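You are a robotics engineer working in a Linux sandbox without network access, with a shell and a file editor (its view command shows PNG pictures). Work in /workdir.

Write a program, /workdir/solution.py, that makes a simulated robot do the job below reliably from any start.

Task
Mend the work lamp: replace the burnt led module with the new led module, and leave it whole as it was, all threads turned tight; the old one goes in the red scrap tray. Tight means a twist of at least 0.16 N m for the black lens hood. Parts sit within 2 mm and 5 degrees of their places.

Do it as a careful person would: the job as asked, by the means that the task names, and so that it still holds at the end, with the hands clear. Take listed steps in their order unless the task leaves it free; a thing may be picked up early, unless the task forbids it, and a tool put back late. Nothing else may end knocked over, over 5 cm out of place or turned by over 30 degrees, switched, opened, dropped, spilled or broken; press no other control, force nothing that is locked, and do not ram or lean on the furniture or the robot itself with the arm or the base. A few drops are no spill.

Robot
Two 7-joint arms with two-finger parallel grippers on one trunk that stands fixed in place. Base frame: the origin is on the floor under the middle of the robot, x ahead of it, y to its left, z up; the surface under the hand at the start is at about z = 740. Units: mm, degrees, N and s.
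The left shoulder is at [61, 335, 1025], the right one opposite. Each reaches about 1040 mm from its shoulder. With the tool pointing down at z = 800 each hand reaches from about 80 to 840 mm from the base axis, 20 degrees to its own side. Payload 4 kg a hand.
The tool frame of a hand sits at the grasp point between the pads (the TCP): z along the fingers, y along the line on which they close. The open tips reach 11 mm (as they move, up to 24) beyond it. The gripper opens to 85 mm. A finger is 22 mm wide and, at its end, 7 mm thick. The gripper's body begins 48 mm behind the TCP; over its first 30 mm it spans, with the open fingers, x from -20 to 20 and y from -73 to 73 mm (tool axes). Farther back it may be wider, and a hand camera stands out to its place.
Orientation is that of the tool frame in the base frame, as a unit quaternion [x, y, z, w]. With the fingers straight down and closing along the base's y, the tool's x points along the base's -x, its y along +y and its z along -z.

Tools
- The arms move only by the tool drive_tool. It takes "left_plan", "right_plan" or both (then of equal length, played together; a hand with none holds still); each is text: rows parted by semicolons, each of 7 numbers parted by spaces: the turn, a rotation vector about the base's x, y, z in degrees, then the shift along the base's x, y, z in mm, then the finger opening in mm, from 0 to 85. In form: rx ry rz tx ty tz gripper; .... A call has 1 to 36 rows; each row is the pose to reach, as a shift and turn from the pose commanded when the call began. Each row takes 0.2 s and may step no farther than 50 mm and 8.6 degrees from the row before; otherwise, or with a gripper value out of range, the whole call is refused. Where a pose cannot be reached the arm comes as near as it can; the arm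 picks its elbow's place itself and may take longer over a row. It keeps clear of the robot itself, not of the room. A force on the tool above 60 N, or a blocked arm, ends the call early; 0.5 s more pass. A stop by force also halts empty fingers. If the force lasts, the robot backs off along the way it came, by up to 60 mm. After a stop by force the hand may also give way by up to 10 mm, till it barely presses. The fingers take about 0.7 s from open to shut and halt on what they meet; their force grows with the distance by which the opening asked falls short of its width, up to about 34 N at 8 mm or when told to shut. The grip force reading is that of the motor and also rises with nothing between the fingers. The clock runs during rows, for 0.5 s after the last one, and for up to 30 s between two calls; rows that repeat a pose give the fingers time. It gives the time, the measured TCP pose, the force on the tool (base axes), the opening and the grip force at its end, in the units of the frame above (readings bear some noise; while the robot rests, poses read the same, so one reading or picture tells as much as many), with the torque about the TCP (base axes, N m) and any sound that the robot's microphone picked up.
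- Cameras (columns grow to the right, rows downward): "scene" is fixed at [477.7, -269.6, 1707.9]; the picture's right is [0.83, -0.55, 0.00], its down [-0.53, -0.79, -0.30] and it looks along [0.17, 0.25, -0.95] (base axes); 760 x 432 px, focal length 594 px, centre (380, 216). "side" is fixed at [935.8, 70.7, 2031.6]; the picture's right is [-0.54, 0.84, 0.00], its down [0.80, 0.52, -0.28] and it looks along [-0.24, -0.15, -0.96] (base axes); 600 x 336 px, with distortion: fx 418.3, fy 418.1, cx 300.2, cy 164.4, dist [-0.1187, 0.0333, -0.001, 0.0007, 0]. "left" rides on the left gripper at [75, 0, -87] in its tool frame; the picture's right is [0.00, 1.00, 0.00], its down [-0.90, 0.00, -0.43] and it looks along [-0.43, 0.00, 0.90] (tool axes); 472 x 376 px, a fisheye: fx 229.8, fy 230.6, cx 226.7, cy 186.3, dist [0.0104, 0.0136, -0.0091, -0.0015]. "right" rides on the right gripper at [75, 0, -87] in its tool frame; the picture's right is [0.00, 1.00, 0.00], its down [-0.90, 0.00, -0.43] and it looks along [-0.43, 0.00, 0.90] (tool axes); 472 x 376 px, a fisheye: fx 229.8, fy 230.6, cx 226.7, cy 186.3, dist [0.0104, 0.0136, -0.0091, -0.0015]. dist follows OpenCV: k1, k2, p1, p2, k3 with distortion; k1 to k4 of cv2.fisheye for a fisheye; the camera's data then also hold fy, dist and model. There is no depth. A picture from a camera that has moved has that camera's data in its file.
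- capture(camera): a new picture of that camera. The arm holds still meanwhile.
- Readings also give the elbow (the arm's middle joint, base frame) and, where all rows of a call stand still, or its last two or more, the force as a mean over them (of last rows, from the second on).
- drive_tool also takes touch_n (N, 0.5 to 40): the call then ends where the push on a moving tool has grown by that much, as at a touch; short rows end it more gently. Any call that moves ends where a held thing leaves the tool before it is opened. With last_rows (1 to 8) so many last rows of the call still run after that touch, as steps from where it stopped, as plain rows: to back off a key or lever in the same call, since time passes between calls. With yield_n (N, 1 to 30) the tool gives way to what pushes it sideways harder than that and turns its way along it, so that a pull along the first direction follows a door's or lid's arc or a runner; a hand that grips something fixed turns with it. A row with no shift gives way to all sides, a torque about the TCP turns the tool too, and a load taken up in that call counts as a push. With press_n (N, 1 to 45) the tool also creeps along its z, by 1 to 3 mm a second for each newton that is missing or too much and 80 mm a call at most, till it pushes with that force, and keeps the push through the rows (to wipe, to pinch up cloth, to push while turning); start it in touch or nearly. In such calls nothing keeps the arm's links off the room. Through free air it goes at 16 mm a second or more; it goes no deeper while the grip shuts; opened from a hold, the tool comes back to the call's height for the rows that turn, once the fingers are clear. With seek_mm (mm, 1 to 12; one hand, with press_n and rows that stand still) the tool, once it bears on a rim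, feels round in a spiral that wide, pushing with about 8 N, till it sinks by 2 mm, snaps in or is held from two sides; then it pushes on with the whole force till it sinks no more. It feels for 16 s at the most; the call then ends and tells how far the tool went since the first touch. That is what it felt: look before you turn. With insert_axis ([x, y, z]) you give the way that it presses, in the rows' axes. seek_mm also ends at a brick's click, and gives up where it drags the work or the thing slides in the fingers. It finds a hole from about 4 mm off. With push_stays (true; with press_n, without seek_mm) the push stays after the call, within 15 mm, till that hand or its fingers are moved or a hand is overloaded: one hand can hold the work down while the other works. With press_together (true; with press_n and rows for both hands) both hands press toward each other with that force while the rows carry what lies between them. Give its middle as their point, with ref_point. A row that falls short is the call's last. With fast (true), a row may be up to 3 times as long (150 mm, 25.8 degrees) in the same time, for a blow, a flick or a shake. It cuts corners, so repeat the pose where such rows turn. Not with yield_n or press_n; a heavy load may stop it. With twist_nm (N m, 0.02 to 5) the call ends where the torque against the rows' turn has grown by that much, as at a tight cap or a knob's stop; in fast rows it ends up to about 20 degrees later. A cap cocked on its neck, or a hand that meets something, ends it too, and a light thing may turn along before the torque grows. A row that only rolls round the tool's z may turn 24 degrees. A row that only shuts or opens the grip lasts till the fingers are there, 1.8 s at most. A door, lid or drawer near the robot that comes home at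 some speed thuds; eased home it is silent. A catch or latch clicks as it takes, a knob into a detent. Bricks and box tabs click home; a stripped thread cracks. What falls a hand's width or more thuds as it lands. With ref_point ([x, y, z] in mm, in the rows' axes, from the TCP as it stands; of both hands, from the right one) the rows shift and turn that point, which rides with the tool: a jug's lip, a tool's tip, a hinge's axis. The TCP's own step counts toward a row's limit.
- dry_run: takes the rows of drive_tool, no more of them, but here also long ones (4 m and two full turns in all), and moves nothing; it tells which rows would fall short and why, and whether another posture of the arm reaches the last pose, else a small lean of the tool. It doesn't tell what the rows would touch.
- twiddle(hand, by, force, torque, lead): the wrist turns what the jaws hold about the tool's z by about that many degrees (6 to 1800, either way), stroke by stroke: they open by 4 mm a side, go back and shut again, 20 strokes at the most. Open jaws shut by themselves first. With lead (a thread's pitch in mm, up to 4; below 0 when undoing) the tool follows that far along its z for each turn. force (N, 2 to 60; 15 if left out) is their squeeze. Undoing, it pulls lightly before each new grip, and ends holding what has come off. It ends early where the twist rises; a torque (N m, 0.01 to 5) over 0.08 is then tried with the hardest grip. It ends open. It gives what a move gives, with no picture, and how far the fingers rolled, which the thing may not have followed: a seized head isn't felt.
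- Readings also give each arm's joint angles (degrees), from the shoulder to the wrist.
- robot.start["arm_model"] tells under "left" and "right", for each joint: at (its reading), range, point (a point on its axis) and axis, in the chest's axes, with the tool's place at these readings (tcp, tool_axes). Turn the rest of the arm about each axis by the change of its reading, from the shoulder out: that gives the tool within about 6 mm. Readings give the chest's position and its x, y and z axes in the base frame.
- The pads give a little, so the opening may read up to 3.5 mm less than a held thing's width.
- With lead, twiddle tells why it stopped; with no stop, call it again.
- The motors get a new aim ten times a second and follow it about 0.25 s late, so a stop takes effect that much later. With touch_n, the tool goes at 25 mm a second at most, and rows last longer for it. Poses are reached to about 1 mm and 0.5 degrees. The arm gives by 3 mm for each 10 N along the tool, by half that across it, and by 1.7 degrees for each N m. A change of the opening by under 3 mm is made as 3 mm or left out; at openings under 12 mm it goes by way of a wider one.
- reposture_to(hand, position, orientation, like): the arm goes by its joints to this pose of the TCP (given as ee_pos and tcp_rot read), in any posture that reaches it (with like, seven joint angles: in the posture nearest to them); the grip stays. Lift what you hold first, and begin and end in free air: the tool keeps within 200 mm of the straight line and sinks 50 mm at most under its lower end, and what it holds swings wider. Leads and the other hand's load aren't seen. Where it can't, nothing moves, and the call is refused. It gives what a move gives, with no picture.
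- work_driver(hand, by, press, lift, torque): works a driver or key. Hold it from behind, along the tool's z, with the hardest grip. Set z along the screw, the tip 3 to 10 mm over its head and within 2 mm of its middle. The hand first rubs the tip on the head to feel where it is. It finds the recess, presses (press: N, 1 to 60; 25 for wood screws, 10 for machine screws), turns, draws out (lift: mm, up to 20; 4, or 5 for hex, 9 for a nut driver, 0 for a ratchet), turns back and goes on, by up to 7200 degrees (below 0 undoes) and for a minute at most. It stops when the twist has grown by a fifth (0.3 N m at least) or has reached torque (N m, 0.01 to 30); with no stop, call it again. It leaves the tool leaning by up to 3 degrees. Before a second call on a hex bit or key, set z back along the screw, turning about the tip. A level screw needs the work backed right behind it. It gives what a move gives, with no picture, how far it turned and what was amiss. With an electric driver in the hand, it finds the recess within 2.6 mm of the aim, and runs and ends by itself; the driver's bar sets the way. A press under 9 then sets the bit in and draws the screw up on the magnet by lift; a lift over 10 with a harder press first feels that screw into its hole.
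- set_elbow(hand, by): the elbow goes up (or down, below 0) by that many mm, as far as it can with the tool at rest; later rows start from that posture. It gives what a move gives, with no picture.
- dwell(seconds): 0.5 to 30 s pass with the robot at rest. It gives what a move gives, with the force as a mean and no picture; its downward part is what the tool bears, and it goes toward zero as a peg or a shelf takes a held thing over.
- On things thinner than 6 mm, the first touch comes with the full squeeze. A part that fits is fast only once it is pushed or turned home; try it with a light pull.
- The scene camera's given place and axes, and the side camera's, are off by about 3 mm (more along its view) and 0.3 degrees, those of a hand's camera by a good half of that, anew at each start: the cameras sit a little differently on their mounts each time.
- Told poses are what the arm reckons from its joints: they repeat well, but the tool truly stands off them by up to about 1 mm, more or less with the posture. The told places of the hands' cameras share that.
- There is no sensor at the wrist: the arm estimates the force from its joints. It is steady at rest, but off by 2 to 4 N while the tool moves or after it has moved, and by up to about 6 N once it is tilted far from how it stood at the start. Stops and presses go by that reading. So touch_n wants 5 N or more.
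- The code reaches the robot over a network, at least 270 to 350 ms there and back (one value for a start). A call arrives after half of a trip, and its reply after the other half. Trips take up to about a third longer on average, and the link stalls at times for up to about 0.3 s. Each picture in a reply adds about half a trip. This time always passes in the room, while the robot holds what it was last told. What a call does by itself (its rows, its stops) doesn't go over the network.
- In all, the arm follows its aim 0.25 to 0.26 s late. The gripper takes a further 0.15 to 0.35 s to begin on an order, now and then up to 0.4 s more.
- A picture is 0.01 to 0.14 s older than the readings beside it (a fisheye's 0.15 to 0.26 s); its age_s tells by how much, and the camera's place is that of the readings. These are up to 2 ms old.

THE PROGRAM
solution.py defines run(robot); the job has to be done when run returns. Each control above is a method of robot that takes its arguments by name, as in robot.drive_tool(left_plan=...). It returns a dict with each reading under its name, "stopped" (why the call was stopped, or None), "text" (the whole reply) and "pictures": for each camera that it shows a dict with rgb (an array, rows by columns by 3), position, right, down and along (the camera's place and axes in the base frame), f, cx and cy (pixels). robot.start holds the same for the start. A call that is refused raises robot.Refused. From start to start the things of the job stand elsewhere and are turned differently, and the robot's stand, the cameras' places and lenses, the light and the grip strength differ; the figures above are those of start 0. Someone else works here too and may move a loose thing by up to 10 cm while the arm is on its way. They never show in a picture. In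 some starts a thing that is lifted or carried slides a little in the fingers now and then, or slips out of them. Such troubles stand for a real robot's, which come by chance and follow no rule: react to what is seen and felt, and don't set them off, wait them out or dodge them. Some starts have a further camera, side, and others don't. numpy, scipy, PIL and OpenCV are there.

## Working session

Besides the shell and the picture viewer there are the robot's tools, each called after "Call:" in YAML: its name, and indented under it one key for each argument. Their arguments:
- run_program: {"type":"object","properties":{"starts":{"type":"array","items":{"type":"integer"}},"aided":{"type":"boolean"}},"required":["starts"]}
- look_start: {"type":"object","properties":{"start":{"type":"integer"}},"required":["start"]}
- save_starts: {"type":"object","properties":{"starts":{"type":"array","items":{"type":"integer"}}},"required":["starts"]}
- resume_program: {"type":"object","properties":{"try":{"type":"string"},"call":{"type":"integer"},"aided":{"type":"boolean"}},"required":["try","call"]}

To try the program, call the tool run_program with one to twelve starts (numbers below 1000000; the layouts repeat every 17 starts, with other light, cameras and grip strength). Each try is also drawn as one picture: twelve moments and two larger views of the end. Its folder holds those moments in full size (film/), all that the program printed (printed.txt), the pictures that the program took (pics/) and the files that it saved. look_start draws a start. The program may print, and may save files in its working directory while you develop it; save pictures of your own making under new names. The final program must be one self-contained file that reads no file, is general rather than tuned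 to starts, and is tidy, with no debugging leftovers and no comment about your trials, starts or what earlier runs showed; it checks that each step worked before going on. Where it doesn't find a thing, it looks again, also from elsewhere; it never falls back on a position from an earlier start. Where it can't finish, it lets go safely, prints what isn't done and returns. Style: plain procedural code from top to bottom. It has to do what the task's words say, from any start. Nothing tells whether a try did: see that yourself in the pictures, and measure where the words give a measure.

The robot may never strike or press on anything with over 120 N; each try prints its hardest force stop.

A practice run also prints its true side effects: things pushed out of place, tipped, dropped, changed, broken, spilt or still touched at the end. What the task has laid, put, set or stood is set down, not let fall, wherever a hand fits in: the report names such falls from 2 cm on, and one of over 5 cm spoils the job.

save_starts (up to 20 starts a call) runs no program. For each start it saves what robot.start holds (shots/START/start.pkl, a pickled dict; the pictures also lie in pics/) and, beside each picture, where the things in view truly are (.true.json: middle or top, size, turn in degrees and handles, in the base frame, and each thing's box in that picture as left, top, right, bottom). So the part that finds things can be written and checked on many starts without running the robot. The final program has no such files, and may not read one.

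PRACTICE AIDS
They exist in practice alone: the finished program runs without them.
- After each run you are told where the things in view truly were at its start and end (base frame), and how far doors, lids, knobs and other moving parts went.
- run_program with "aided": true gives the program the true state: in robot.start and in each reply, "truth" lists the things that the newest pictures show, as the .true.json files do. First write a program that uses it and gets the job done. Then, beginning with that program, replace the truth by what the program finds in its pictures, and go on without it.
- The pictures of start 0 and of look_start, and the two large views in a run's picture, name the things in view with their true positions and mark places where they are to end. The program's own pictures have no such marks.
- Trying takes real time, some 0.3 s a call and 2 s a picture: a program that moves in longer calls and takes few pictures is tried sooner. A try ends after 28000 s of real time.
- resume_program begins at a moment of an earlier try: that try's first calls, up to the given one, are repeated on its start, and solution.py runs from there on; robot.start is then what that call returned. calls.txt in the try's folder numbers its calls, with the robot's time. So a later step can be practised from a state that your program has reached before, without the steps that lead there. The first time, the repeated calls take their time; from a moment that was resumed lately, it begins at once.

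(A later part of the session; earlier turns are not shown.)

```bash
cd /workdir && cat dev/mk3.sh && wc -l src/*.py && cat src/a_head.py src/b_motion.py
```

```text
#!/bin/bash
cd /workdir; cat src/[a-g]_*.py "$@" > solution.py; python -m pyflakes solution.py 2>/dev/null; python -c "import solution"; wc -l solution.py
   46 src/a_head.py
  264 src/b_motion.py
   73 src/c_see.py
  290 src/d_find.py
  120 src/e_plan.py
  158 src/f_look.py
  614 src/g_job.py
 1565 total
"""Mend the work lamp: open it, swap its LED module, scrap the old one and close it tight.

The right hand works from above; the left one holds the lamp, pulls the old module and turns
the new one upright.  Everything is found with the two hand cameras.  Units: mm, degrees, N.
"""
import itertools
from types import SimpleNamespace

import cv2
import numpy as np
from scipy import ndimage
from scipy.spatial.transform import Rotation

TABLE = 740.0
LID = TABLE + 42                            # top of the lamp's case and floor of its socket
TRAY_RIM = TABLE + 28
SOCKET, SWITCH = 34.0, -38.0                # from the lamp's middle, along it
BODY, PIN = 17.0, 5.0                       # a module's length, and how far its pins are off its axis
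SIZE = {'lamp': (134, 58, 42), 'tray': (120, 90, 28), 'hood': (58, 58, 37), 'reflector': (44, 44, 49),
        'lens': (44, 44, 25), 'new module': (25, 20, 20), 'old module': (25, 20, 20)}
LENGTH = {'hood': 37, 'reflector': 30, 'lens': 25}
GRIP_HEIGHT = {'hood': 27, 'reflector': 36, 'lens': 28}     # of the TCP over an upright part's foot
FOOT = {'reflector': LID, 'lens': LID + 24}                 # where they stand in the lamp

SHOULDER = {'left': np.array([61.0, 335.0, 1025.0]), 'right': np.array([61.0, -335.0, 1025.0])}
OTHER = {'left': 'right', 'right': 'left'}
REST = {'left': (490, 410, 1010), 'right': (490, -410, 1010)}
POSTURE = {'left': (-8, 19, 4, 90, -2, 71, 102), 'right': (3, 20, 20, 90, -7, 71, -72)}      # joints at rest
LOOKOUTS = {'left': [(580, 130, 1010), REST['left']], 'right': [(580, -140, 1010), REST['right']]}
CAMERA = np.array([75.0, 0.0, -87.0])       # in the tool frame, like the next two
WRIST = np.array([0.0, 0.0, -310.0])
HULL = np.array([(x * i, y * j, z) for x, y, z in ((20, 73, -48), (49, 50, -78), (63, 55, -112), (70, 70, -310))
                 for i in (-1, 0, 1) for j in (-1, -0.5, 0, 0.5, 1)] + [(95, -25, -70), (95, 25, -70)], float)
FINGERTIP, PAD = 23.8, 16.5                 # from the TCP to the fingers' ends, and to where they pinch
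FOLDED, REACH = 280.0, 722.0                # shoulder to wrist
TRAVEL = 875.0                              # height at which a hand clears everything on the table
TURNS = (0, -45, 45, -90, 90, -135, 135)    # of a looking hand, from the middle of its wrist's travel
DOWN = Rotation.from_quat([0, 1, 0, 0])
UP = np.array([0.0, 0.0, 1.0])

S = SimpleNamespace()                       # what the program knows at the moment


class Trouble(Exception):
    """A step could not be done."""


# ---------------------------------------------------------------- geometry

def unit(yaw):
    return np.array([np.cos(np.radians(yaw)), np.sin(np.radians(yaw)), 0.0])


def bearing(v):
    return np.degrees(np.arctan2(v[..., 1], v[..., 0]))


def wrap(angle, middle=0.0, period=360.0):
    return (angle - middle + period / 2) % period - period / 2 + middle


def at(p, z):
    return np.array([p[0], p[1], z], float)


def apart(p, q):
    return np.linalg.norm(np.asarray(p)[..., :2] - np.asarray(q)[..., :2], axis=-1)


def placed(pose, points):
    """Points of a thing that stands at pose (x, y, yaw), in the base frame; also for many poses."""
    points = np.asarray(points, float)
    pose = np.asarray(pose, float)
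    x, y, yaw = np.moveaxis(pose, -1, 0).reshape((3,) + pose.shape[:-1] + (1,) * (points.ndim - 1))
    u, v, z = np.moveaxis(points, -1, 0)
    c, s = np.cos(np.radians(yaw)), np.sin(np.radians(yaw))
    return np.stack([x + c * u - s * v, y + s * u + c * v, z + 0 * x], -1)


def grid(centre, half, step, z):
    x, y = np.meshgrid(*[c + np.arange(-half, half + step / 2, step) for c in centre[:2]], indexing='ij')
    return np.stack([x, y, np.full_like(x, z)], -1)


def socket(lamp, z=LID):
    return placed(lamp, (SOCKET, 0, z))


def attitude(yaw, tilt=0.0, side=0.0):
    """At yaw 0 the camera faces the robot; tilt leans the hand toward its camera, side across."""
    return Rotation.from_euler('ZYX', [yaw, -tilt, side], degrees=True) * DOWN


def midway(hand, p):
    """The yaw at which the wrist of a hand at p is in the middle of its travel."""
    return bearing(p - SHOULDER[hand]) + 180


def stretch(hand, p, angles):
    return np.linalg.norm(p + attitude(*angles).apply(WRIST) - SHOULDER[hand], axis=-1)


def leaning(hand, p, yaw):
    """Angles of a downward hand over p that leans toward its shoulder as far as reach demands."""
    across = np.radians(yaw - midway(hand, p))
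    for lean in range(0, 27, 2):
        angles = (yaw, -lean * np.cos(across), lean * np.sin(across))
        if stretch(hand, at(p, TRAVEL), angles) < REACH:
            break
    return angles


def within_reach(hand, p):
    """The nearest point to p at which an upright hand can turn freely."""
    longest = np.sqrt((REACH - 20) ** 2 - (p[2] - WRIST[2] - SHOULDER[hand][2]) ** 2)
    return p + max(0, apart(p, SHOULDER[hand]) - longest) * unit(midway(hand, p))


# ---------------------------------------------------------------- moving

def tcp(hand):
    return np.array(S.reply[hand + '_ee_pos'], float)


def tool(hand):
    return Rotation.from_quat(S.reply[hand + '_tcp_rot'])


def width(hand):
    return S.reply[hand + '_gripper_width']


def holds(hand):
    return width(hand) > S.opening[hand] + 2.5


def call(control, **arguments):
    S.reply = getattr(S.robot, control)(**arguments)
    S.snapped = S.snapped or 'snap' in S.reply['text']
    return S.reply


def take_bearings(hand):
    """Go on from the pose in which the hand really is."""
    S.aim[hand] = tcp(hand), tool(hand)
    if tool(hand).apply(UP)[2] < -0.9:
        roll = S.reply[hand + '_joint angles'][6] * (1 if hand == 'right' else -1)
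        yaw, tilt, side = (tool(hand) * DOWN.inv()).as_euler('ZYX', degrees=True)
        S.angles[hand] = np.array([wrap(yaw, midway(hand, tcp(hand)) + roll), -tilt, side])


def check_load(hand):
    name = S.load[hand]
    if name and not holds(hand):
        S.load[hand] = None
        S.astray[name] = at(tcp(hand), 0)
        raise Trouble('the %s slipped out of the %s hand' % (name, hand))


def drive(hand, p, angles=None, step=40.0, **options):
    """Move in a straight line; returns why the hand stopped short, or None."""
    p0, a0 = S.aim[hand][0], S.angles[hand]
    a1 = a0 if angles is None else np.append(angles, [0.0, 0.0])[:3]
    lag = (S.aim[hand][1] * attitude(*a0).inv()).as_rotvec(degrees=True)
    count = int(max(np.linalg.norm(p - p0) / step, (np.abs(a1 - a0).sum() + np.linalg.norm(lag)) / 7.5)) + 1
    for first in range(0, count, 20):
        origin, turned = S.aim[hand]
        rows = []
        for share in np.arange(first + 1, min(first + 20, count) + 1) / count:
            S.angles[hand] = a0 + (a1 - a0) * share
            S.aim[hand] = (p0 + (p - p0) * share,
                           Rotation.from_rotvec(lag * (1 - share), degrees=True) * attitude(*S.angles[hand]))
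            turn = (S.aim[hand][1] * turned.inv()).as_rotvec(degrees=True)
            rows.append(' '.join('%.3f' % v for v in (*turn, *(S.aim[hand][0] - origin), S.opening[hand])))
        stopped = call('drive_tool', **{hand + '_plan': ';'.join(rows)}, **options)['stopped']
        if stopped:
            take_bearings(hand)
        check_load(hand)
        if stopped:
            return stopped
    return None


def move(hand, p, angles=None, opening=None, within=1.5):
    """Move through free air and make sure that the hand got there."""
    p = np.array(p, float)
    angles = np.append(S.angles[hand] if angles is None else angles, [0.0, 0.0])[:3]
    if opening is not None:
        S.opening[hand] = opening
    for _ in range(5):
        stopped = drive(hand, p, angles, 18 if S.load[hand] else 40)
        if stopped and 'left the tool' not in stopped:
            raise Trouble('the %s hand was stopped on its way: %s' % (hand, stopped))
        miss = np.linalg.norm(tcp(hand) - p)
        skew = np.degrees((tool(hand) * attitude(*angles).inv()).magnitude())
        if miss < within and skew < max(0.3, 0.5 * within):
            return
        take_bearings(hand)
    if miss > 3 + within or skew > 3:
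        raise Trouble('the %s hand does not reach %s' % (hand, np.round(p)))


def stand(hand, rows=1, **options):
    """Rows that stand still, to grip or to press."""
    return call('drive_tool', **{hand + '_plan': ';'.join(['0 0 0 0 0 0 %.1f' % S.opening[hand]] * rows)}, **options)


def press(hand, force, rows=2, **options):
    text = stand(hand, rows, press_n=force, **options)['text']
    take_bearings(hand)
    check_load(hand)
    return text


def grip(hand, opening):
    S.opening[hand], S.load[hand] = opening, None
    stand(hand)


def grasp(hand, name, across=None):
    """Close on a thing of about that width; the thin reflector and the lens get a lighter grip."""
    opened, across = S.opening[hand], across or SIZE[name][1]
    grip(hand, across - 6 if name in ('reflector', 'lens') else 0)
    if not holds(hand) or abs(width(hand) - across) > 7:
        grip(hand, opened)
        raise Trouble('the %s hand did not get hold of the %s' % (hand, name))


def carry(hand, name, lean=(0, 0)):
    """From now on that hand answers for the thing, which is to be set down at that tilt and side lean."""
    S.load[hand], S.lean[hand] = name, np.array(lean, float)
    S.place.pop(name, None)
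    S.astray.pop(name, None)


def rise(hand, z=TRAVEL):
    if tcp(hand)[2] < z - 4:
        move(hand, at(S.aim[hand][0], z), within=4)


def tool_pose(hand, joints):
    """Where the tool is at these joint angles, by the arm's model."""
    model = S.robot.start['arm_model'][hand]
    p, turned = np.array(model['tcp']), Rotation.from_matrix(model['tool_axes']).inv()
    for point, axis, change in list(zip(model['point'], model['axis'], np.subtract(joints, model['at'])))[::-1]:
        turn = Rotation.from_rotvec(np.multiply(axis, change), degrees=True)
        p, turned = point + turn.apply(p - point), turn * turned
    return p + S.robot.start['chest position'], turned


def unwind(hand):
    """Turned over at the shoulder or the wrist, an arm would soon meet a joint's stop: go to rest by the joints."""
    if min(S.reply[hand + '_joint angles'][k] for k in (1, 5)) >= 0:
        return
    lowest = TRAVEL + 70
    drive(hand, at(tcp(hand), max(tcp(hand)[2], lowest)))
    joints = np.array(S.reply[hand + '_joint angles'])
    for like in np.linspace(joints, POSTURE[hand], int(np.abs(joints - POSTURE[hand]).max() / 35) + 2)[1:]:
        p, turned = tool_pose(hand, like)
        call('reposture_to', hand=hand, position=list(at(p, max(p[2], lowest))),
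             orientation=list(turned.as_quat()), like=list(like))
        take_bearings(hand)
        check_load(hand)


def travel(hand, p, angles, opening=None, within=1.5):
    """Up, across and down to p; the hand makes large turns upright."""
    unwind(hand)
    rise(hand)
    top = at(p, max(p[2], TRAVEL))
    if abs(angles[0] - S.angles[hand][0]) > 40:
        for q, (yaw, *lean) in ((S.aim[hand][0], S.angles[hand]), (top, angles)):
            if np.linalg.norm(lean) > 1.5:
                move(hand, within_reach(hand, q), (yaw,), opening, within=4)
    if p[2] < TRAVEL - 2:
        move(hand, top, angles, opening, within=4)
    move(hand, p, angles, opening, within)


def withdraw(hand):
    """Draw a level hand back from the other one and turn it upright."""
    yaw, tilt, side = S.angles[hand]
    if max(tilt, abs(side)) > 50:
        back = -S.aim[hand][1].apply(UP)
        move(hand, S.aim[hand][0] + 130 * back + 20 * UP, within=4)
        move(hand, within_reach(hand, S.aim[hand][0] + 40 * back + 20 * UP), (yaw,), within=4)


def rest(hand):
    withdraw(hand)
    if hand == 'left' and S.holding:
        rest('right')
        grip('left', 85)
        S.holding = False
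    if np.linalg.norm(tcp(hand) - REST[hand]) > 20:
        travel(hand, np.array(REST[hand]), (90,), None if S.load[hand] else 85, within=4)


def touch(hand, p, force=7.0):
    """Go slowly toward p; True if the hand met something on the way."""
    return drive(hand, np.array(p, float), step=4.0, touch_n=force) is not None


def reach_down(hand, p):
    """Lower the open hand round a thing."""
    if touch(hand, p, 8) and tcp(hand)[2] > p[2] + 2.5:
        raise Trouble('the %s hand met something on its way down' % hand)
    if np.linalg.norm(tcp(hand) - p) > 1:
        move(hand, p, within=1)
```

```bash
cd /workdir && cat src/e_plan.py
```

```text
# ---------------------------------------------------------------- room on the table

AREA = grid((600, 0), 560, 4, TABLE)


def chart(view):
    """Note where the picture shows bare table."""
    near = apart(AREA, view.position) < 1.8 * (view.position[2] - TABLE)
    S.bare |= ndimage.binary_opening(near & (sample(view, view.table, AREA) > 0.6), np.ones((3, 3)))


def covered(name, margin):
    x, y, yaw = S.place[name]
    along, across = (np.abs((AREA - (x, y, 0)) @ unit(yaw + turn)) for turn in (0, 90))
    return (along < SIZE[name][0] / 2 + margin) & (across < SIZE[name][1] / 2 + margin)


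def relief(without=None, margin=2, low=30):
    """Heights over the table, grown by some cells; the unknown counts as low at its edge and tall farther in."""
    unknown = ~S.bare
    behind = np.cumsum(S.bare, 0) > 0
    heights = unknown * low + behind * 6 * np.maximum(ndimage.distance_transform_edt(unknown) - 3, 0)
    for name in S.place:
        if name != without:
            heights = np.maximum(heights, covered(name, 2) * SIZE[name][2])
    if without != 'lamp' and 'lamp' in S.place:
        heights[apart(AREA, socket(S.place['lamp'])) < 32] = 66 if 'reflector' in S.place else 91
    return ndimage.maximum_filter(heights, 2 * margin + 1)


def read_map(values, points):
    cells = np.round((np.asarray(points) - AREA[0, 0])[..., :2] / 4).astype(int).clip(0, len(AREA) - 1)
    return values[cells[..., 0], cells[..., 1]]


def room(heights, points):
    """How far points are from everything that stands on the table, and from its edge."""
    return read_map(4 * ndimage.distance_transform_edt(heights == 0) + 8, points)


def fits(hand, p, angles, heights, opening=85.0, reserve=0.0):
    """Whether the hand can come down to p (one or many) without touching anything."""
    tips = [(x, k * y, FINGERTIP) for x in (-11, 11) for y in (opening / 2, opening / 2 + 12) for k in (-1, 1)]
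    points = p[..., None, :] + attitude(*angles).apply(np.vstack([HULL, tips]))
    below = read_map(heights, points)
    free = ((below == 0) | (points[..., 2] > TABLE + below)).all(-1)
    for q in (p, p * (1, 1, 0) + TRAVEL * UP):
        free &= (stretch(hand, q, angles) > FOLDED) & (stretch(hand, q, angles) < REACH - reserve)
    return free & (abs(angles[0] - midway(hand, p)) < 160)


def switch_end(lamp):
    """TCP and angles of the left hand that holds the lamp."""
    return placed(lamp, (-48, 0, TABLE + 24)), (wrap(lamp[..., 2].mean() + 180, 90), -60)


def hood_end(lamp):
    """TCP and angles of the right hand that holds the lamp down."""
    return placed(lamp, (47, 0, TABLE + 27)), (wrap(lamp[..., 2].mean() + 180, 90), 32)


def workable(lamps, heights, reserve=0.0):
    """Whether both hands can do their parts at lamps of one yaw."""
    return ((abs(wrap(lamps[..., 2], -90) + 90) < 30 - reserve / 2) & (lamps[..., 1] > -230)
            & (room(heights, placed(lamps, [(u, 0, 0) for u in range(-75, 76, 25)])).min(-1) > 45 + reserve)
            & fits('left', *switch_end(lamps), heights, reserve=15 + reserve)
            & fits('right', *hood_end(lamps), heights, reserve=15 + reserve)
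            & fits('right', socket(lamps, LID + 27), (180,), heights, reserve=15 + reserve))


def leverage(lamp):
    """How far from its shoulder the left wrist is when it pulls the module; nearer, it pulls harder."""
    return apart(placed(lamp, (SOCKET - 280, 0, 0)), SHOULDER['left'])


def work_pose():
    """The nearest pose of the lamp that is well workable; None if it is best left where it is."""
    lamp, heights = S.place['lamp'], relief('lamp')
    choices = [lamp] if workable(lamp, heights) else []
    if choices and leverage(lamp) < S.leverage + 20:
        return None
    for yaw in np.unique(np.clip(wrap(lamp[2], -90) + np.arange(-30, 31, 10), -110, -70)):
        lamps = grid(lamp, 240, 12, yaw).reshape(-1, 3)
        choices += list(lamps[workable(lamps, heights, 12)])
    if not choices:
        raise Trouble('there is no room to work on the lamp')
    best = min(choices, key=lambda pose: 80 * (pose is not lamp) + apart(pose, lamp) + abs(wrap(pose[2] - lamp[2]))
               + 5 * max(0, leverage(pose) - S.leverage))
    return None if best is lamp else best


def free_spot(name, hand, attitudes):
    """The best place to set a thing down, and which attitude suits it: roomy, in reach, out of the hands' way."""
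    spots, heights, lamp = AREA[::3, ::3].reshape(-1, 3), relief(), S.place['lamp']
    space = room(heights, spots)
    cost = apart(spots, tcp(hand) if 'module' in name else placed(lamp, (110, -80, 0))) + 1e4 * (spots[:, 0] < 330)
    cost += 8 * np.maximum(0, 85 - space) + 2 * np.maximum(0, 120 - space) + 1e4 * (space < SIZE[name][0] / 2 + 25)
    for first, last, berth in ((-75, 100, 125), (-300, -75, 175 * (name in LENGTH))):
        lane = placed(lamp, [(u, 0, 0) for u in range(first, last + 1, 25)])
        cost += 8 * np.maximum(0, berth - apart(spots[:, None], lane).min(-1))
    for taker in SHOULDER if 'module' in name else ['right']:
        cost += 1e4 * (stretch(taker, spots + (TRAVEL - TABLE) * UP, (0,)) > REACH - 25)
    costs = np.array([cost + 15 * k + 1e4 * ~fits(hand, spots + 20 * UP - attitude(*angles).apply(PAD * UP), angles,
                                                  heights, width(hand) + 17) for k, angles in enumerate(attitudes)])
    if costs.min() >= 1e4:
        raise Trouble('there is no room for the ' + name)
    choice, best = np.unravel_index(np.argmin(costs), costs.shape)
    return spots[best], attitudes[choice]


def meeting_place():
    """Where the hands pass the module on: near the lamp, over open table."""
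    spots, heights = grid((550, 20), 120, 12, TRAVEL).reshape(-1, 3), relief()
    cost = apart(spots, socket(S.place['lamp'])) + 8 * np.maximum(0, 130 - room(heights, spots))
    for back in (0, 60, 120):
        cost += 1e4 * ~fits('left', spots + (0, back, -5), (270, 90), heights, reserve=20)
    cost += 1e4 * ~fits('right', spots, (180,), heights, reserve=20)
    return spots[np.argmin(cost)] + 55 * UP * (cost.min() >= 1e4)
```

```bash
cd /workdir && cat src/g_job.py
```

```text
# ---------------------------------------------------------------- handling

def plan_pinch(hand, name, choices, across, strict=False):
    """The first choice of pinch point and angles that leaves room for the hand, with less to spare if need be."""
    for spare, margin, low in [(21, 2, 30)] + [(18, 0, 30), (11, 0, 1)] * (not strict):
        heights, opening = relief(name, margin, low), across + spare
        for p, angles in choices:
            turned = attitude(*angles)
            spot = p - turned.apply(PAD * UP)
            tips = turned.apply([(x, y * (opening / 2 + 7), FINGERTIP) for x in (-11, 11) for y in (-1, 1)])
            spot[2] = max(spot[2], TABLE + 2 - tips[:, 2].min())
            if fits(hand, spot, angles, heights, opening, reserve=-8):
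                return spot, angles, opening, across
    return None


def make_room(name):
    """Have the nearest thing moved that keeps the hand from taking another."""
    others = [other for other in ('lamp', *LENGTH) if other in S.place and other != name]
    other = min(others, key=lambda other: apart(S.place[other], S.place[name]) - SIZE[other][0] / 2, default=None)
    if other == 'lamp':
        rest('left')
        ready_lamp()
    elif other:
        S.astray[other] = S.place[other]
        S.parked.pop(other, None)


def pick(hand, name, plan):
    """Take a thing off the table."""
    if plan is None:
        make_room(name)
        raise Trouble('there is no room to take the ' + name)
    spot, angles, opening, across = plan
    travel(hand, at(spot, min(TRAVEL, TABLE + SIZE[name][0] + 32)), angles, opening)
    confirm(hand, name)
    reach_down(hand, spot)
    grasp(hand, name, across)
    carry(hand, name, angles[1:])


def put(hand, p, angles, pose, margin=14):
    """Lower what the hand carries till it bears, with the TCP at about p, and let go of it at that pose."""
    move(hand, p + margin * UP, angles)
    if not touch(hand, p - margin * UP, 6):
        raise Trouble('nothing takes the %s over' % S.load[hand])
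    S.place[S.load[hand]] = S.parked[S.load[hand]] = pose
    grip(hand, min(85, width(hand) + 17))
    rise(hand)


def both_ways(hand, p, yaw):
    return sorted((wrap(yaw + k, midway(hand, p)) for k in (0, 180)), key=lambda y: abs(y - midway(hand, p)))


def shift_lamp(goal):
    """Carry the lamp to the goal, just off the table where the way is free."""
    hand = nearer_hand((S.place['lamp'] + goal) / 2)
    examine(hand, 'lamp')
    lamp = S.place['lamp']
    turn = wrap(goal[2] - lamp[2])
    way = np.linspace(lamp, at(goal, lamp[2] + turn), 8)
    free = (room(relief('lamp'), placed(way, box_rim(134, 58)[0])) > 8).all()
    lift = (6 if free else 36) * UP
    start, end = (placed(pose, (-16, 0, TABLE + 22)) for pose in (lamp, goal))
    far, turned = max((start, 0), (end, turn), key=lambda stop: apart(stop[0], SHOULDER[hand]))
    yaws = np.array(both_ways(hand, start, lamp[2] + turn / 2)) - turn / 2
    pick(hand, 'lamp', plan_pinch(hand, 'lamp', [(start, (yaw, *leaning(hand, far, yaw + turned)[1:])) for yaw in yaws], 58))
    S.home.append(lamp)
    S.parked.clear()
    spot = S.aim[hand][0]
    target = placed(at(end, turn), spot - at(start, 0))
    move(hand, spot + lift)
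    move(hand, target + lift, S.angles[hand] + (turn, 0, 0))
    put(hand, target, None, goal, margin=6)


def ready_lamp():
    """If need be, move the lamp to where both hands can work on it."""
    hand = nearer_hand(S.place['lamp'])
    examine(hand, 'lamp')
    calibrate(hand, 'lamp')
    goal = work_pose()
    if goal is not None:
        shift_lamp(goal)
        examine('right', 'lamp')
    calibrate('right', 'lamp')
    examine_socket('right')


def hold_lamp():
    """The left hand takes the lamp by its switch end."""
    if not S.holding:
        ready_lamp()
        rest('right')
        p, angles = switch_end(S.place['lamp'])
        travel('left', p + 50 * UP, angles, 85)
        confirm('left', 'lamp')
        reach_down('left', p)
        grasp('left', 'lamp')
        S.holding = True
        examine('right', 'lamp')


def over_socket(z, opening=None):
    p = socket(S.place['lamp'], z)
    travel('right', p, (midway('right', p) - 70,), opening, within=0.7)


def turn_hood(way, **options):
    """Turn the hood on (1) or off (-1); returns why the hand stopped and how far it rolled."""
    rolled = 0.0
    for _ in range(3):
        reply = call('twiddle', hand='right', by=900 * way, force=40, lead=2 * way, **options)
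        take_bearings('right')
        rolled += abs(float(reply['text'].split('fingers rolled:')[1].split()[0]))
        S.opening['right'] = 0 if width('right') < 62 else 75
        if reply['stopped']:
            break
    return reply['stopped'] or '', rolled


def set_down(hand, yaws=()):
    """Stand or lay what the hand carries on a free spot, with the hand at one of these yaws if it matters."""
    name = S.load[hand]
    if name == 'lamp':
        return put(hand, at(tcp(hand), TABLE + 38), None, at(tcp(hand), 0))
    withdraw(hand)
    yaws = yaws or sorted([S.angles[hand][0], *range(90, 271, 30)], key=lambda yaw: abs(yaw - S.angles[hand][0]))
    spot, angles = free_spot(name, hand, [(yaw, *S.lean[hand]) for yaw in yaws])
    p = at(spot - attitude(*angles).apply(PAD * UP), TABLE + 35)
    travel(hand, at(p, TRAVEL), angles, within=4)
    put(hand, p, angles, at(spot, angles[0]), margin=22)


def turn_over(name):
    """The right hand passes a part head-on to the left one, which then holds it the other way up."""
    meeting = at(meeting_place(), TRAVEL + 55)
    rest('left')
    travel('right', within_reach('right', meeting - (0, 60, 0)), (180,), within=4)
    move('right', meeting - (0, PAD, 0), (180, 0, -90))
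    travel('left', within_reach('left', meeting + (0, 190, 0)), (270,), 85, within=4)
    move('left', meeting + (0, 150, 0), (270, 90), within=4)
    move('left', meeting + (0, 50, 0))
    reach_down('left', meeting + (0, PAD + 3, 0))
    check_load('right')
    grasp('left', name)
    grip('right', 85)
    carry('left', name)
    rest('right')


def plan_part(hand, name, way):
    """How to take the hood, the reflector or the lens off the table; a lying one by its ends if need be."""
    def plan(height, yaws, across):
        p = at(S.place[name], TABLE + height)
        return plan_pinch(hand, name, [(p, leaning(hand, p, yaw)) for yaw in yaws], across)

    pose, diameter = S.place[name], SIZE[name][0]
    if way == 'on its side':
        return (plan(diameter / 2, both_ways(hand, pose, pose[2]), diameter)
                or plan(diameter / 2, both_ways(hand, pose, pose[2] + 90), LENGTH[name]))
    yaws = midway(hand, pose) + np.array([-70, -92, -48, -115, -25, -3, 20, 42, 65])
    return plan(GRIP_HEIGHT[name] - PAD if way == 'upright' else 17.5, yaws, diameter)


def is_parked(name):
    return name in S.parked and apart(S.place[name], S.parked[name]) < 30


def stand_up(name):
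    """See to it that the hood, the reflector or the lens stands upright where it was last set down."""
    for _ in range(6):
        if not is_parked(name):
            rest('left')
        hand = nearer_hand(S.place[name])
        way = examine_part(hand, name)
        if way == 'upright' and is_parked(name):
            return
        rest(OTHER[hand])
        if name == 'reflector' and 'lens' not in S.place:
            note_lens(S.place[name])
        pick(hand, name, plan_part(hand, name, way))
        if hand == 'right' and not S.lean[hand].any():
            if way == 'upside down':
                turn_over(name)
                hand = 'left'
            elif way == 'on its side' and width(hand) > SIZE[name][0] - 7:
                S.lean[hand] -= (70, 0)
        set_down(hand)
    raise Trouble('the %s does not stand upright' % name)


def fetch(name, uppermost_part):
    """The right hand takes up a parked part while the left one holds the lamp."""
    for _ in range(3):
        hold_lamp()
        expect_in_socket(uppermost_part)
        stand_up(name)
        if S.holding:
            return pick('right', name, plan_part('right', name, 'upright'))
    raise Trouble('the %s does not stay where it is put' % name)


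def lift_out(name):
    """Take the reflector, with the lens in it, or the lens alone out of the lamp and park it."""
    over_socket(LID + 80, 62)
    reach_down('right', socket(S.place['lamp'], FOOT[name] + GRIP_HEIGHT[name]))
    grasp('right', name)
    carry('right', name)
    set_down('right')


def set_in(name):
    """Lower the reflector or the lens into its seat in the lamp and let go."""
    seat = socket(S.place['lamp'], FOOT[name] + GRIP_HEIGHT[name])
    over_socket(seat[2] + 34)
    touch('right', seat - 12 * UP, 5)
    if tcp('right')[2] > seat[2] + 4:
        press('right', 8, seek_mm=4)
    if tcp('right')[2] > seat[2] + 4:
        raise Trouble('the %s does not sink into its seat' % name)
    grip('right', 62)


def feel_lens():
    """How far over the lid the shut fingers meet something above the reflector's mouth."""
    over_socket(LID + 92, 0)
    touch('right', socket(S.place['lamp'], LID + 28 + FINGERTIP), 6)
    height = tcp('right')[2] - FINGERTIP - LID
    rise('right')
    grip('right', 85)
    return height


def plan_module(hand, name):
    """How to take a module off the table from above: across its length and by its middle if there is room."""
    module = S.place[name]
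    points = placed(module, np.vstack([np.zeros(3), circle(6, count=4)]) + (TABLE + 10) * UP)
    yaws = [yaw for turn in (0, 90, 20, -20) for yaw in both_ways(hand, module, module[2] + turn)]
    return plan_pinch(hand, name, [(p, leaning(hand, p, yaw)) for yaw in yaws for p in points], 22)


def lift_off_lamp(name, module):
    """Take a module that came to rest on the lamp, with the fingertips no lower than the collar."""
    p = at(module, LID + 7.5 + FINGERTIP)
    travel('right', p + 35 * UP, both_ways('right', p, module[2])[:1], 40)
    if touch('right', p, 5):
        move('right', tcp('right') + 0.5 * UP)
    grasp('right', name)
    carry('right', name)
    set_down('right')


def recover(name):
    """Find out where a thing that slipped came to rest, and take it out of the way if need be."""
    rest('left')
    rest('right')
    if name == 'lens' and name not in S.place:
        return note_lens(S.astray.pop(name))
    if name != 'lamp' and name not in S.place:
        view = examine('right', 'lamp')
        module = find_loose_module(view, S.place['lamp']) if 'module' in name else None
        if uppermost(examine_socket('right'), S.place['lamp']) == name:
            return S.astray.pop(name)
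        if module is not None:
            return lift_off_lamp(name, module)
    S.place.setdefault(name, S.astray.pop(name))
    if name in LENGTH:
        stand_up(name)
    elif name != 'old module' or not holds_scrap(examine('left', 'tray'), S.place['tray']):
        examine(nearer_hand(S.place[name]), name)


def get_clear():
    """Back to a safe state: both hands empty, and every part either in the lamp or on the table."""
    for hand in ('right', 'left'):
        if not S.load[hand] and not (hand == 'left' and S.holding):
            if S.opening[hand] < width(hand) - 3:
                grip(hand, min(85, width(hand) + 16))
            withdraw(hand)
            rise(hand, max(TRAVEL, tcp(hand)[2] + 35 * (hand == 'right')))
    for hand in sorted(SHOULDER, key=lambda hand: bool(S.load[hand])):
        if S.load[hand]:
            set_down(hand)
        rest(hand)


def let_go():
    """Leave the hands empty and clear, as far as that can be done."""
    for _ in range(3):
        try:
            return get_clear()
        except (Trouble, S.robot.Refused) as trouble:
            print('Trouble in letting go: %s.' % trouble)


def persist(step):
    """Do a step; after a mishap, get clear and begin it again."""
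    for attempt in range(7):
        try:
            if attempt:
                get_clear()
            while S.astray:
                recover(list(S.astray)[-1])
            return step()
        except (Trouble, S.robot.Refused) as trouble:
            print('Trouble: %s.' % trouble)
    raise Trouble('too many attempts')


# ---------------------------------------------------------------- the job

def take_off_hood():
    if 'hood' in S.place:
        return
    hold_lamp()
    expect_in_socket('hood')
    over_socket(LID + 75, 85)
    reach_down('right', socket(S.place['lamp'], LID + GRIP_HEIGHT['hood']))
    grasp('right', 'hood')
    if 'come off' not in turn_hood(-1)[0]:
        grasp('right', 'hood')
    start = S.aim['right'][0]
    if drive('right', start + 12 * UP, step=2, touch_n=8) and holds('right'):
        move('right', start)
        raise Trouble('the hood does not come off')
    carry('right', 'hood')
    set_down('right')


def take_off_reflector():
    if 'reflector' not in S.place:
        hold_lamp()
        expect_in_socket('reflector')
        lift_out('reflector')


def pull_old_module():
    """The right hand holds the lamp down while the left one pulls."""
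    hold_lamp()
    expect_in_socket('old module')
    lamp = S.place['lamp']
    p, angles = hood_end(lamp)
    travel('right', p + 50 * UP, angles, 85)
    reach_down('right', p)
    grasp('right', 'lamp')
    grip('left', 85)
    S.holding = False
    start, angles = switch_end(lamp)
    p = socket(lamp, LID + 22) - attitude(*angles).apply(17 * UP)
    move('left', at(start, p[2] + 25))
    move('left', p + 25 * UP, opening=36)
    reach_down('left', p)
    grasp('left', 'old module')
    drive('left', p + 28 * UP, step=3)
    if tcp('left')[2] < p[2] + 20:
        move('left', p, within=3)
        S.leverage = leverage(lamp) - 90
        raise Trouble('the old module sits too tight to be pulled at this reach')
    S.leverage = np.inf
    carry('left', 'old module', angles[1:])
    check_load('left')
    grip('right', 85)
    rest('right')


def scrap_old_module():
    if 'old module' not in S.place:
        pull_old_module()
    elif holds_scrap(examine('left', 'tray'), S.place['tray']):
        return
    else:
        examine(nearer_hand(S.place['old module']), 'old module')
        if nearer_hand(S.place['old module']) == 'right' and plan_module('right', 'old module'):
            pick('right', 'old module', plan_module('right', 'old module'))
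            set_down('right')
        examine('left', 'old module')
        pick('left', 'old module', plan_module('left', 'old module'))
    examine('left', 'tray')
    p = at(S.place['tray'], TABLE + 35)
    yaw = midway('left', p) - 145
    angles = np.add(leaning('left', p, yaw), (0, 10, 0))
    p -= at(attitude(*angles).apply(PAD * UP), 0)
    travel('left', p + 35 * UP, angles)
    confirm('left', 'tray')
    put('left', p, angles, at(p, 0))
    if not holds_scrap(examine('left', 'tray'), S.place['tray']):
        raise Trouble('the old module is not in the tray')


def left_pinch():
    """Where and how the left hand takes the lying new module by its pin end, if it can."""
    module = S.place['new module']
    way = placed(module, (-12.5, 0, TABLE + 10)), (wrap(module[2], midway('left', module)), 0, 0)
    return plan_pinch('left', 'new module', [way], 20, strict=True)


def lay_module_flat():
    """Tip the new module over if it stands on an end."""
    for turn in (0, 90, 180):
        hand = nearer_hand(S.place['new module'])
        if examine_lying(hand):
            return
        S.place['new module'][2] = midway(hand, S.place['new module']) + turn
        pick(hand, 'new module', plan_module(hand, 'new module'))
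        S.lean[hand] -= (60, 0)
        set_down(hand)
    raise Trouble('the new module does not lie flat')


def lay_module_ready():
    """Lay the new module where, and how, the left hand can take it."""
    module = S.place['new module']
    hand = nearer_hand(module)
    pick(hand, 'new module', plan_module(hand, 'new module'))
    flip = S.angles[hand][0] - module[2]
    yaws = [yaw for yaw in range(60, 301, 20) if abs(wrap(yaw - flip - 150)) < 85]
    set_down(hand, sorted(yaws, key=lambda yaw: abs(yaw - S.angles[hand][0])))


def take_new_module():
    """The left hand picks the module up, stands it upright and passes it to the right hand."""
    lay_module_flat()
    if not left_pinch():
        lay_module_ready()
    calibrate('left', 'new module')
    if not (examine_lying('left') and left_pinch()):
        raise Trouble('the new module lies awkwardly')
    pick('left', 'new module', left_pinch())
    meeting = meeting_place()
    travel('left', within_reach('left', meeting), (270,), within=4)
    move('left', meeting, (270, 90), within=0.7)
    p = meeting + (0, -PAD, 37)
    # With its pins in line along the pads, the module doesn't tip over when it is pushed.
    pins = fit_pins([(look('left'), at(p, 90), p[2])], 2)
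    yaw = 90 if pins is None else wrap(90 + pins[2], 150, 180)
    travel('right', p + (0, -60, 75), (yaw,), 36)
    move('right', p + 28 * UP)
    reach_down('right', p)
    check_load('left')
    grasp('right', 'new module')
    grip('left', 85)
    carry('right', 'new module', (-60, 0))


def measure_pins(holes):
    """Over the socket, the left camera watches the pins from below while the right hand turns."""
    p = at(holes, LID + 152)
    travel('right', p, (180,))
    yaw = next(yaw for yaw in range(270, 360, 5) if stretch('left', p - 37 * UP, (yaw, 90)) < REACH - 50)
    spot = p - 37 * UP - PAD * unit(yaw)
    travel('left', within_reach('left', spot - 170 * unit(yaw) + 40 * UP), (yaw,), 85, within=4)
    move('left', spot - 130 * unit(yaw) + 20 * UP, (yaw, 90), within=4)
    move('left', spot)
    shots = []
    for yaw in (292, 225, 157, 90):
        move('right', p, (yaw,), within=0.7)
        shots.append((look('left'), at(tcp('right'), yaw), tcp('right')[2]))
    rest('left')
    return fit_pins(shots, 6)


def push_down(force):
    """Push till the force is reached; the arm flexes outward, so the push leans toward the shoulder."""
    p = tcp('right')
    drive('right', p + 40 * (0.2 * unit(midway('right', p)) - UP), step=2, touch_n=force)


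def land(p):
    """Come down on p in short steps, each of which makes up for how far the arm is off."""
    aim = p.copy()
    move('right', p + 10 * UP)
    for height in (8, 6, 4, 2):
        drive('right', aim + height * UP)
        aim += 0.65 * at(p - tcp('right'), 0)
    touch('right', aim - 15 * UP, 5)
    return tcp('right')


def push_pins_in(holes, pins, force):
    """Push where the pins most likely meet the holes, spot after spot, till the module snaps in or gives way."""
    yaw = wrap(holes[2] - pins[2], midway('right', holes) - 55, 180)
    p = at(holes - placed((0, 0, yaw), at(pins, 0)), LID + 40)
    spots = grid(p, 3, 0.1, 0)
    chance = np.exp(-apart(spots, p) ** 2 / 2)
    S.snapped = False
    move('right', p + 20 * UP, (yaw,))
    for _ in range(9):
        likeliest = np.argmax(ndimage.gaussian_filter(chance, 4))
        p = land(at(spots.reshape(-1, 3)[likeliest], p[2]))
        push_down(force)
        if S.snapped or tcp('right')[2] < p[2] - 2:
            return True
        chance[apart(spots, p) < 0.7] *= 0.1
        rise('right', p[2] + 10)
    return False


def insert_module():
    """Plug the module in that the right hand holds; each round measures anew and pushes harder."""
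    for force in (22, 30, 38):
        calibrate('right', 'lamp')
        holes = find_holes(expect_in_socket('nothing'), S.place['lamp'])
        pins = None if holes is None else measure_pins(holes)
        entered = pins is not None and push_pins_in(holes, pins, force)
        if not S.snapped:
            S.calibrated.discard('right')
        if entered:
            # Opened any wider, the fingers would catch inside the collar.
            return grip('right', width('right') + 4)
    raise Trouble('the pins do not enter the socket')


def check_new_module():
    if uppermost(examine_socket('right'), S.place['lamp']) != 'new module':
        S.astray['new module'] = socket(S.place['lamp'], 0)
        raise Trouble('the new module is not in its socket')


def plug_in_new_module():
    if 'new module' in S.place:
        examine('right', 'lamp')
        if stretch('left', *switch_end(S.place['lamp'])) > REACH:
            ready_lamp()
        take_new_module()
        insert_module()
    check_new_module()
    for force in (30, 40):
        over_socket(LID + 55, 0)
        push_down(force)
        seated = tcp('right')[2] < LID + 44.5
        if seated:
            break
    rise('right')
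    grip('right', 85)
    check_new_module()
    if not seated:
        over_socket(LID + 65, 36)
        reach_down('right', socket(S.place['lamp'], LID + 37))
        grasp('right', 'new module')
        carry('right', 'new module', (-60, 0))
        raise Trouble('the new module does not sit flat')


def put_back_reflector():
    take_off_reflector()
    fetch('reflector', 'new module')
    set_in('reflector')
    expect_in_socket('reflector')


def put_back_lens():
    """Feel whether the lens still sits in the reflector; if not, put it there."""
    for _ in range(3):
        hold_lamp()
        height = feel_lens()
        if abs(height - SIZE['reflector'][2]) < 2.5:
            return S.place.pop('lens', None)
        if height > 33:
            lift_out('lens')
        S.place.setdefault('lens', socket(S.place['lamp'], 0))
        fetch('lens', 'reflector')
        set_in('lens')
    raise Trouble('the lens does not sit right')


def put_back_hood():
    take_off_hood()
    put_back_lens()
    fetch('hood', 'reflector')
    over_socket(LID + 85)
    touch('right', socket(S.place['lamp'], LID + 20))
    if tcp('right')[2] > LID + 33.5:
        press('right', 8, seek_mm=3)
    S.load['right'] = None
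    stopped, rolled = turn_hood(1, torque=0.3)
    grip('right', 85)
    rise('right')
    if 'torque' not in stopped or rolled < 800:
        raise Trouble('the hood does not come tight')


def put_back_lamp():
    rest('left')
    if S.home:
        shift_lamp(S.home[0])
    rest('left')
    rest('right')


def run(robot):
    S.robot, S.reply = robot, robot.start
    S.aim, S.angles, S.lean, S.table_colour = {}, {}, {}, {}
    S.place, S.parked, S.astray = {}, {}, {}
    S.opening, S.load = {'left': 85.0, 'right': 85.0}, {'left': None, 'right': None}
    S.mount_error, S.calibrated = {'left': np.zeros(3), 'right': np.zeros(3)}, set()
    S.bare, S.home, S.leverage = np.zeros(AREA.shape[:2], bool), [], 600.0
    S.holding, S.snapped = False, False
    for hand in ('left', 'right'):
        take_bearings(hand)
    steps = [survey, take_off_hood, take_off_reflector, scrap_old_module,
             plug_in_new_module, put_back_reflector, put_back_hood, put_back_lamp]
    try:
        while steps:
            persist(steps[0])
            steps.pop(0)
        print('The lamp is mended.')
    except Trouble as trouble:
        print('Stopped: %s.' % trouble)
        print('Not done: %s.' % ', '.join(step.__name__.replace('_', ' ') for step in steps))
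        let_go()
```

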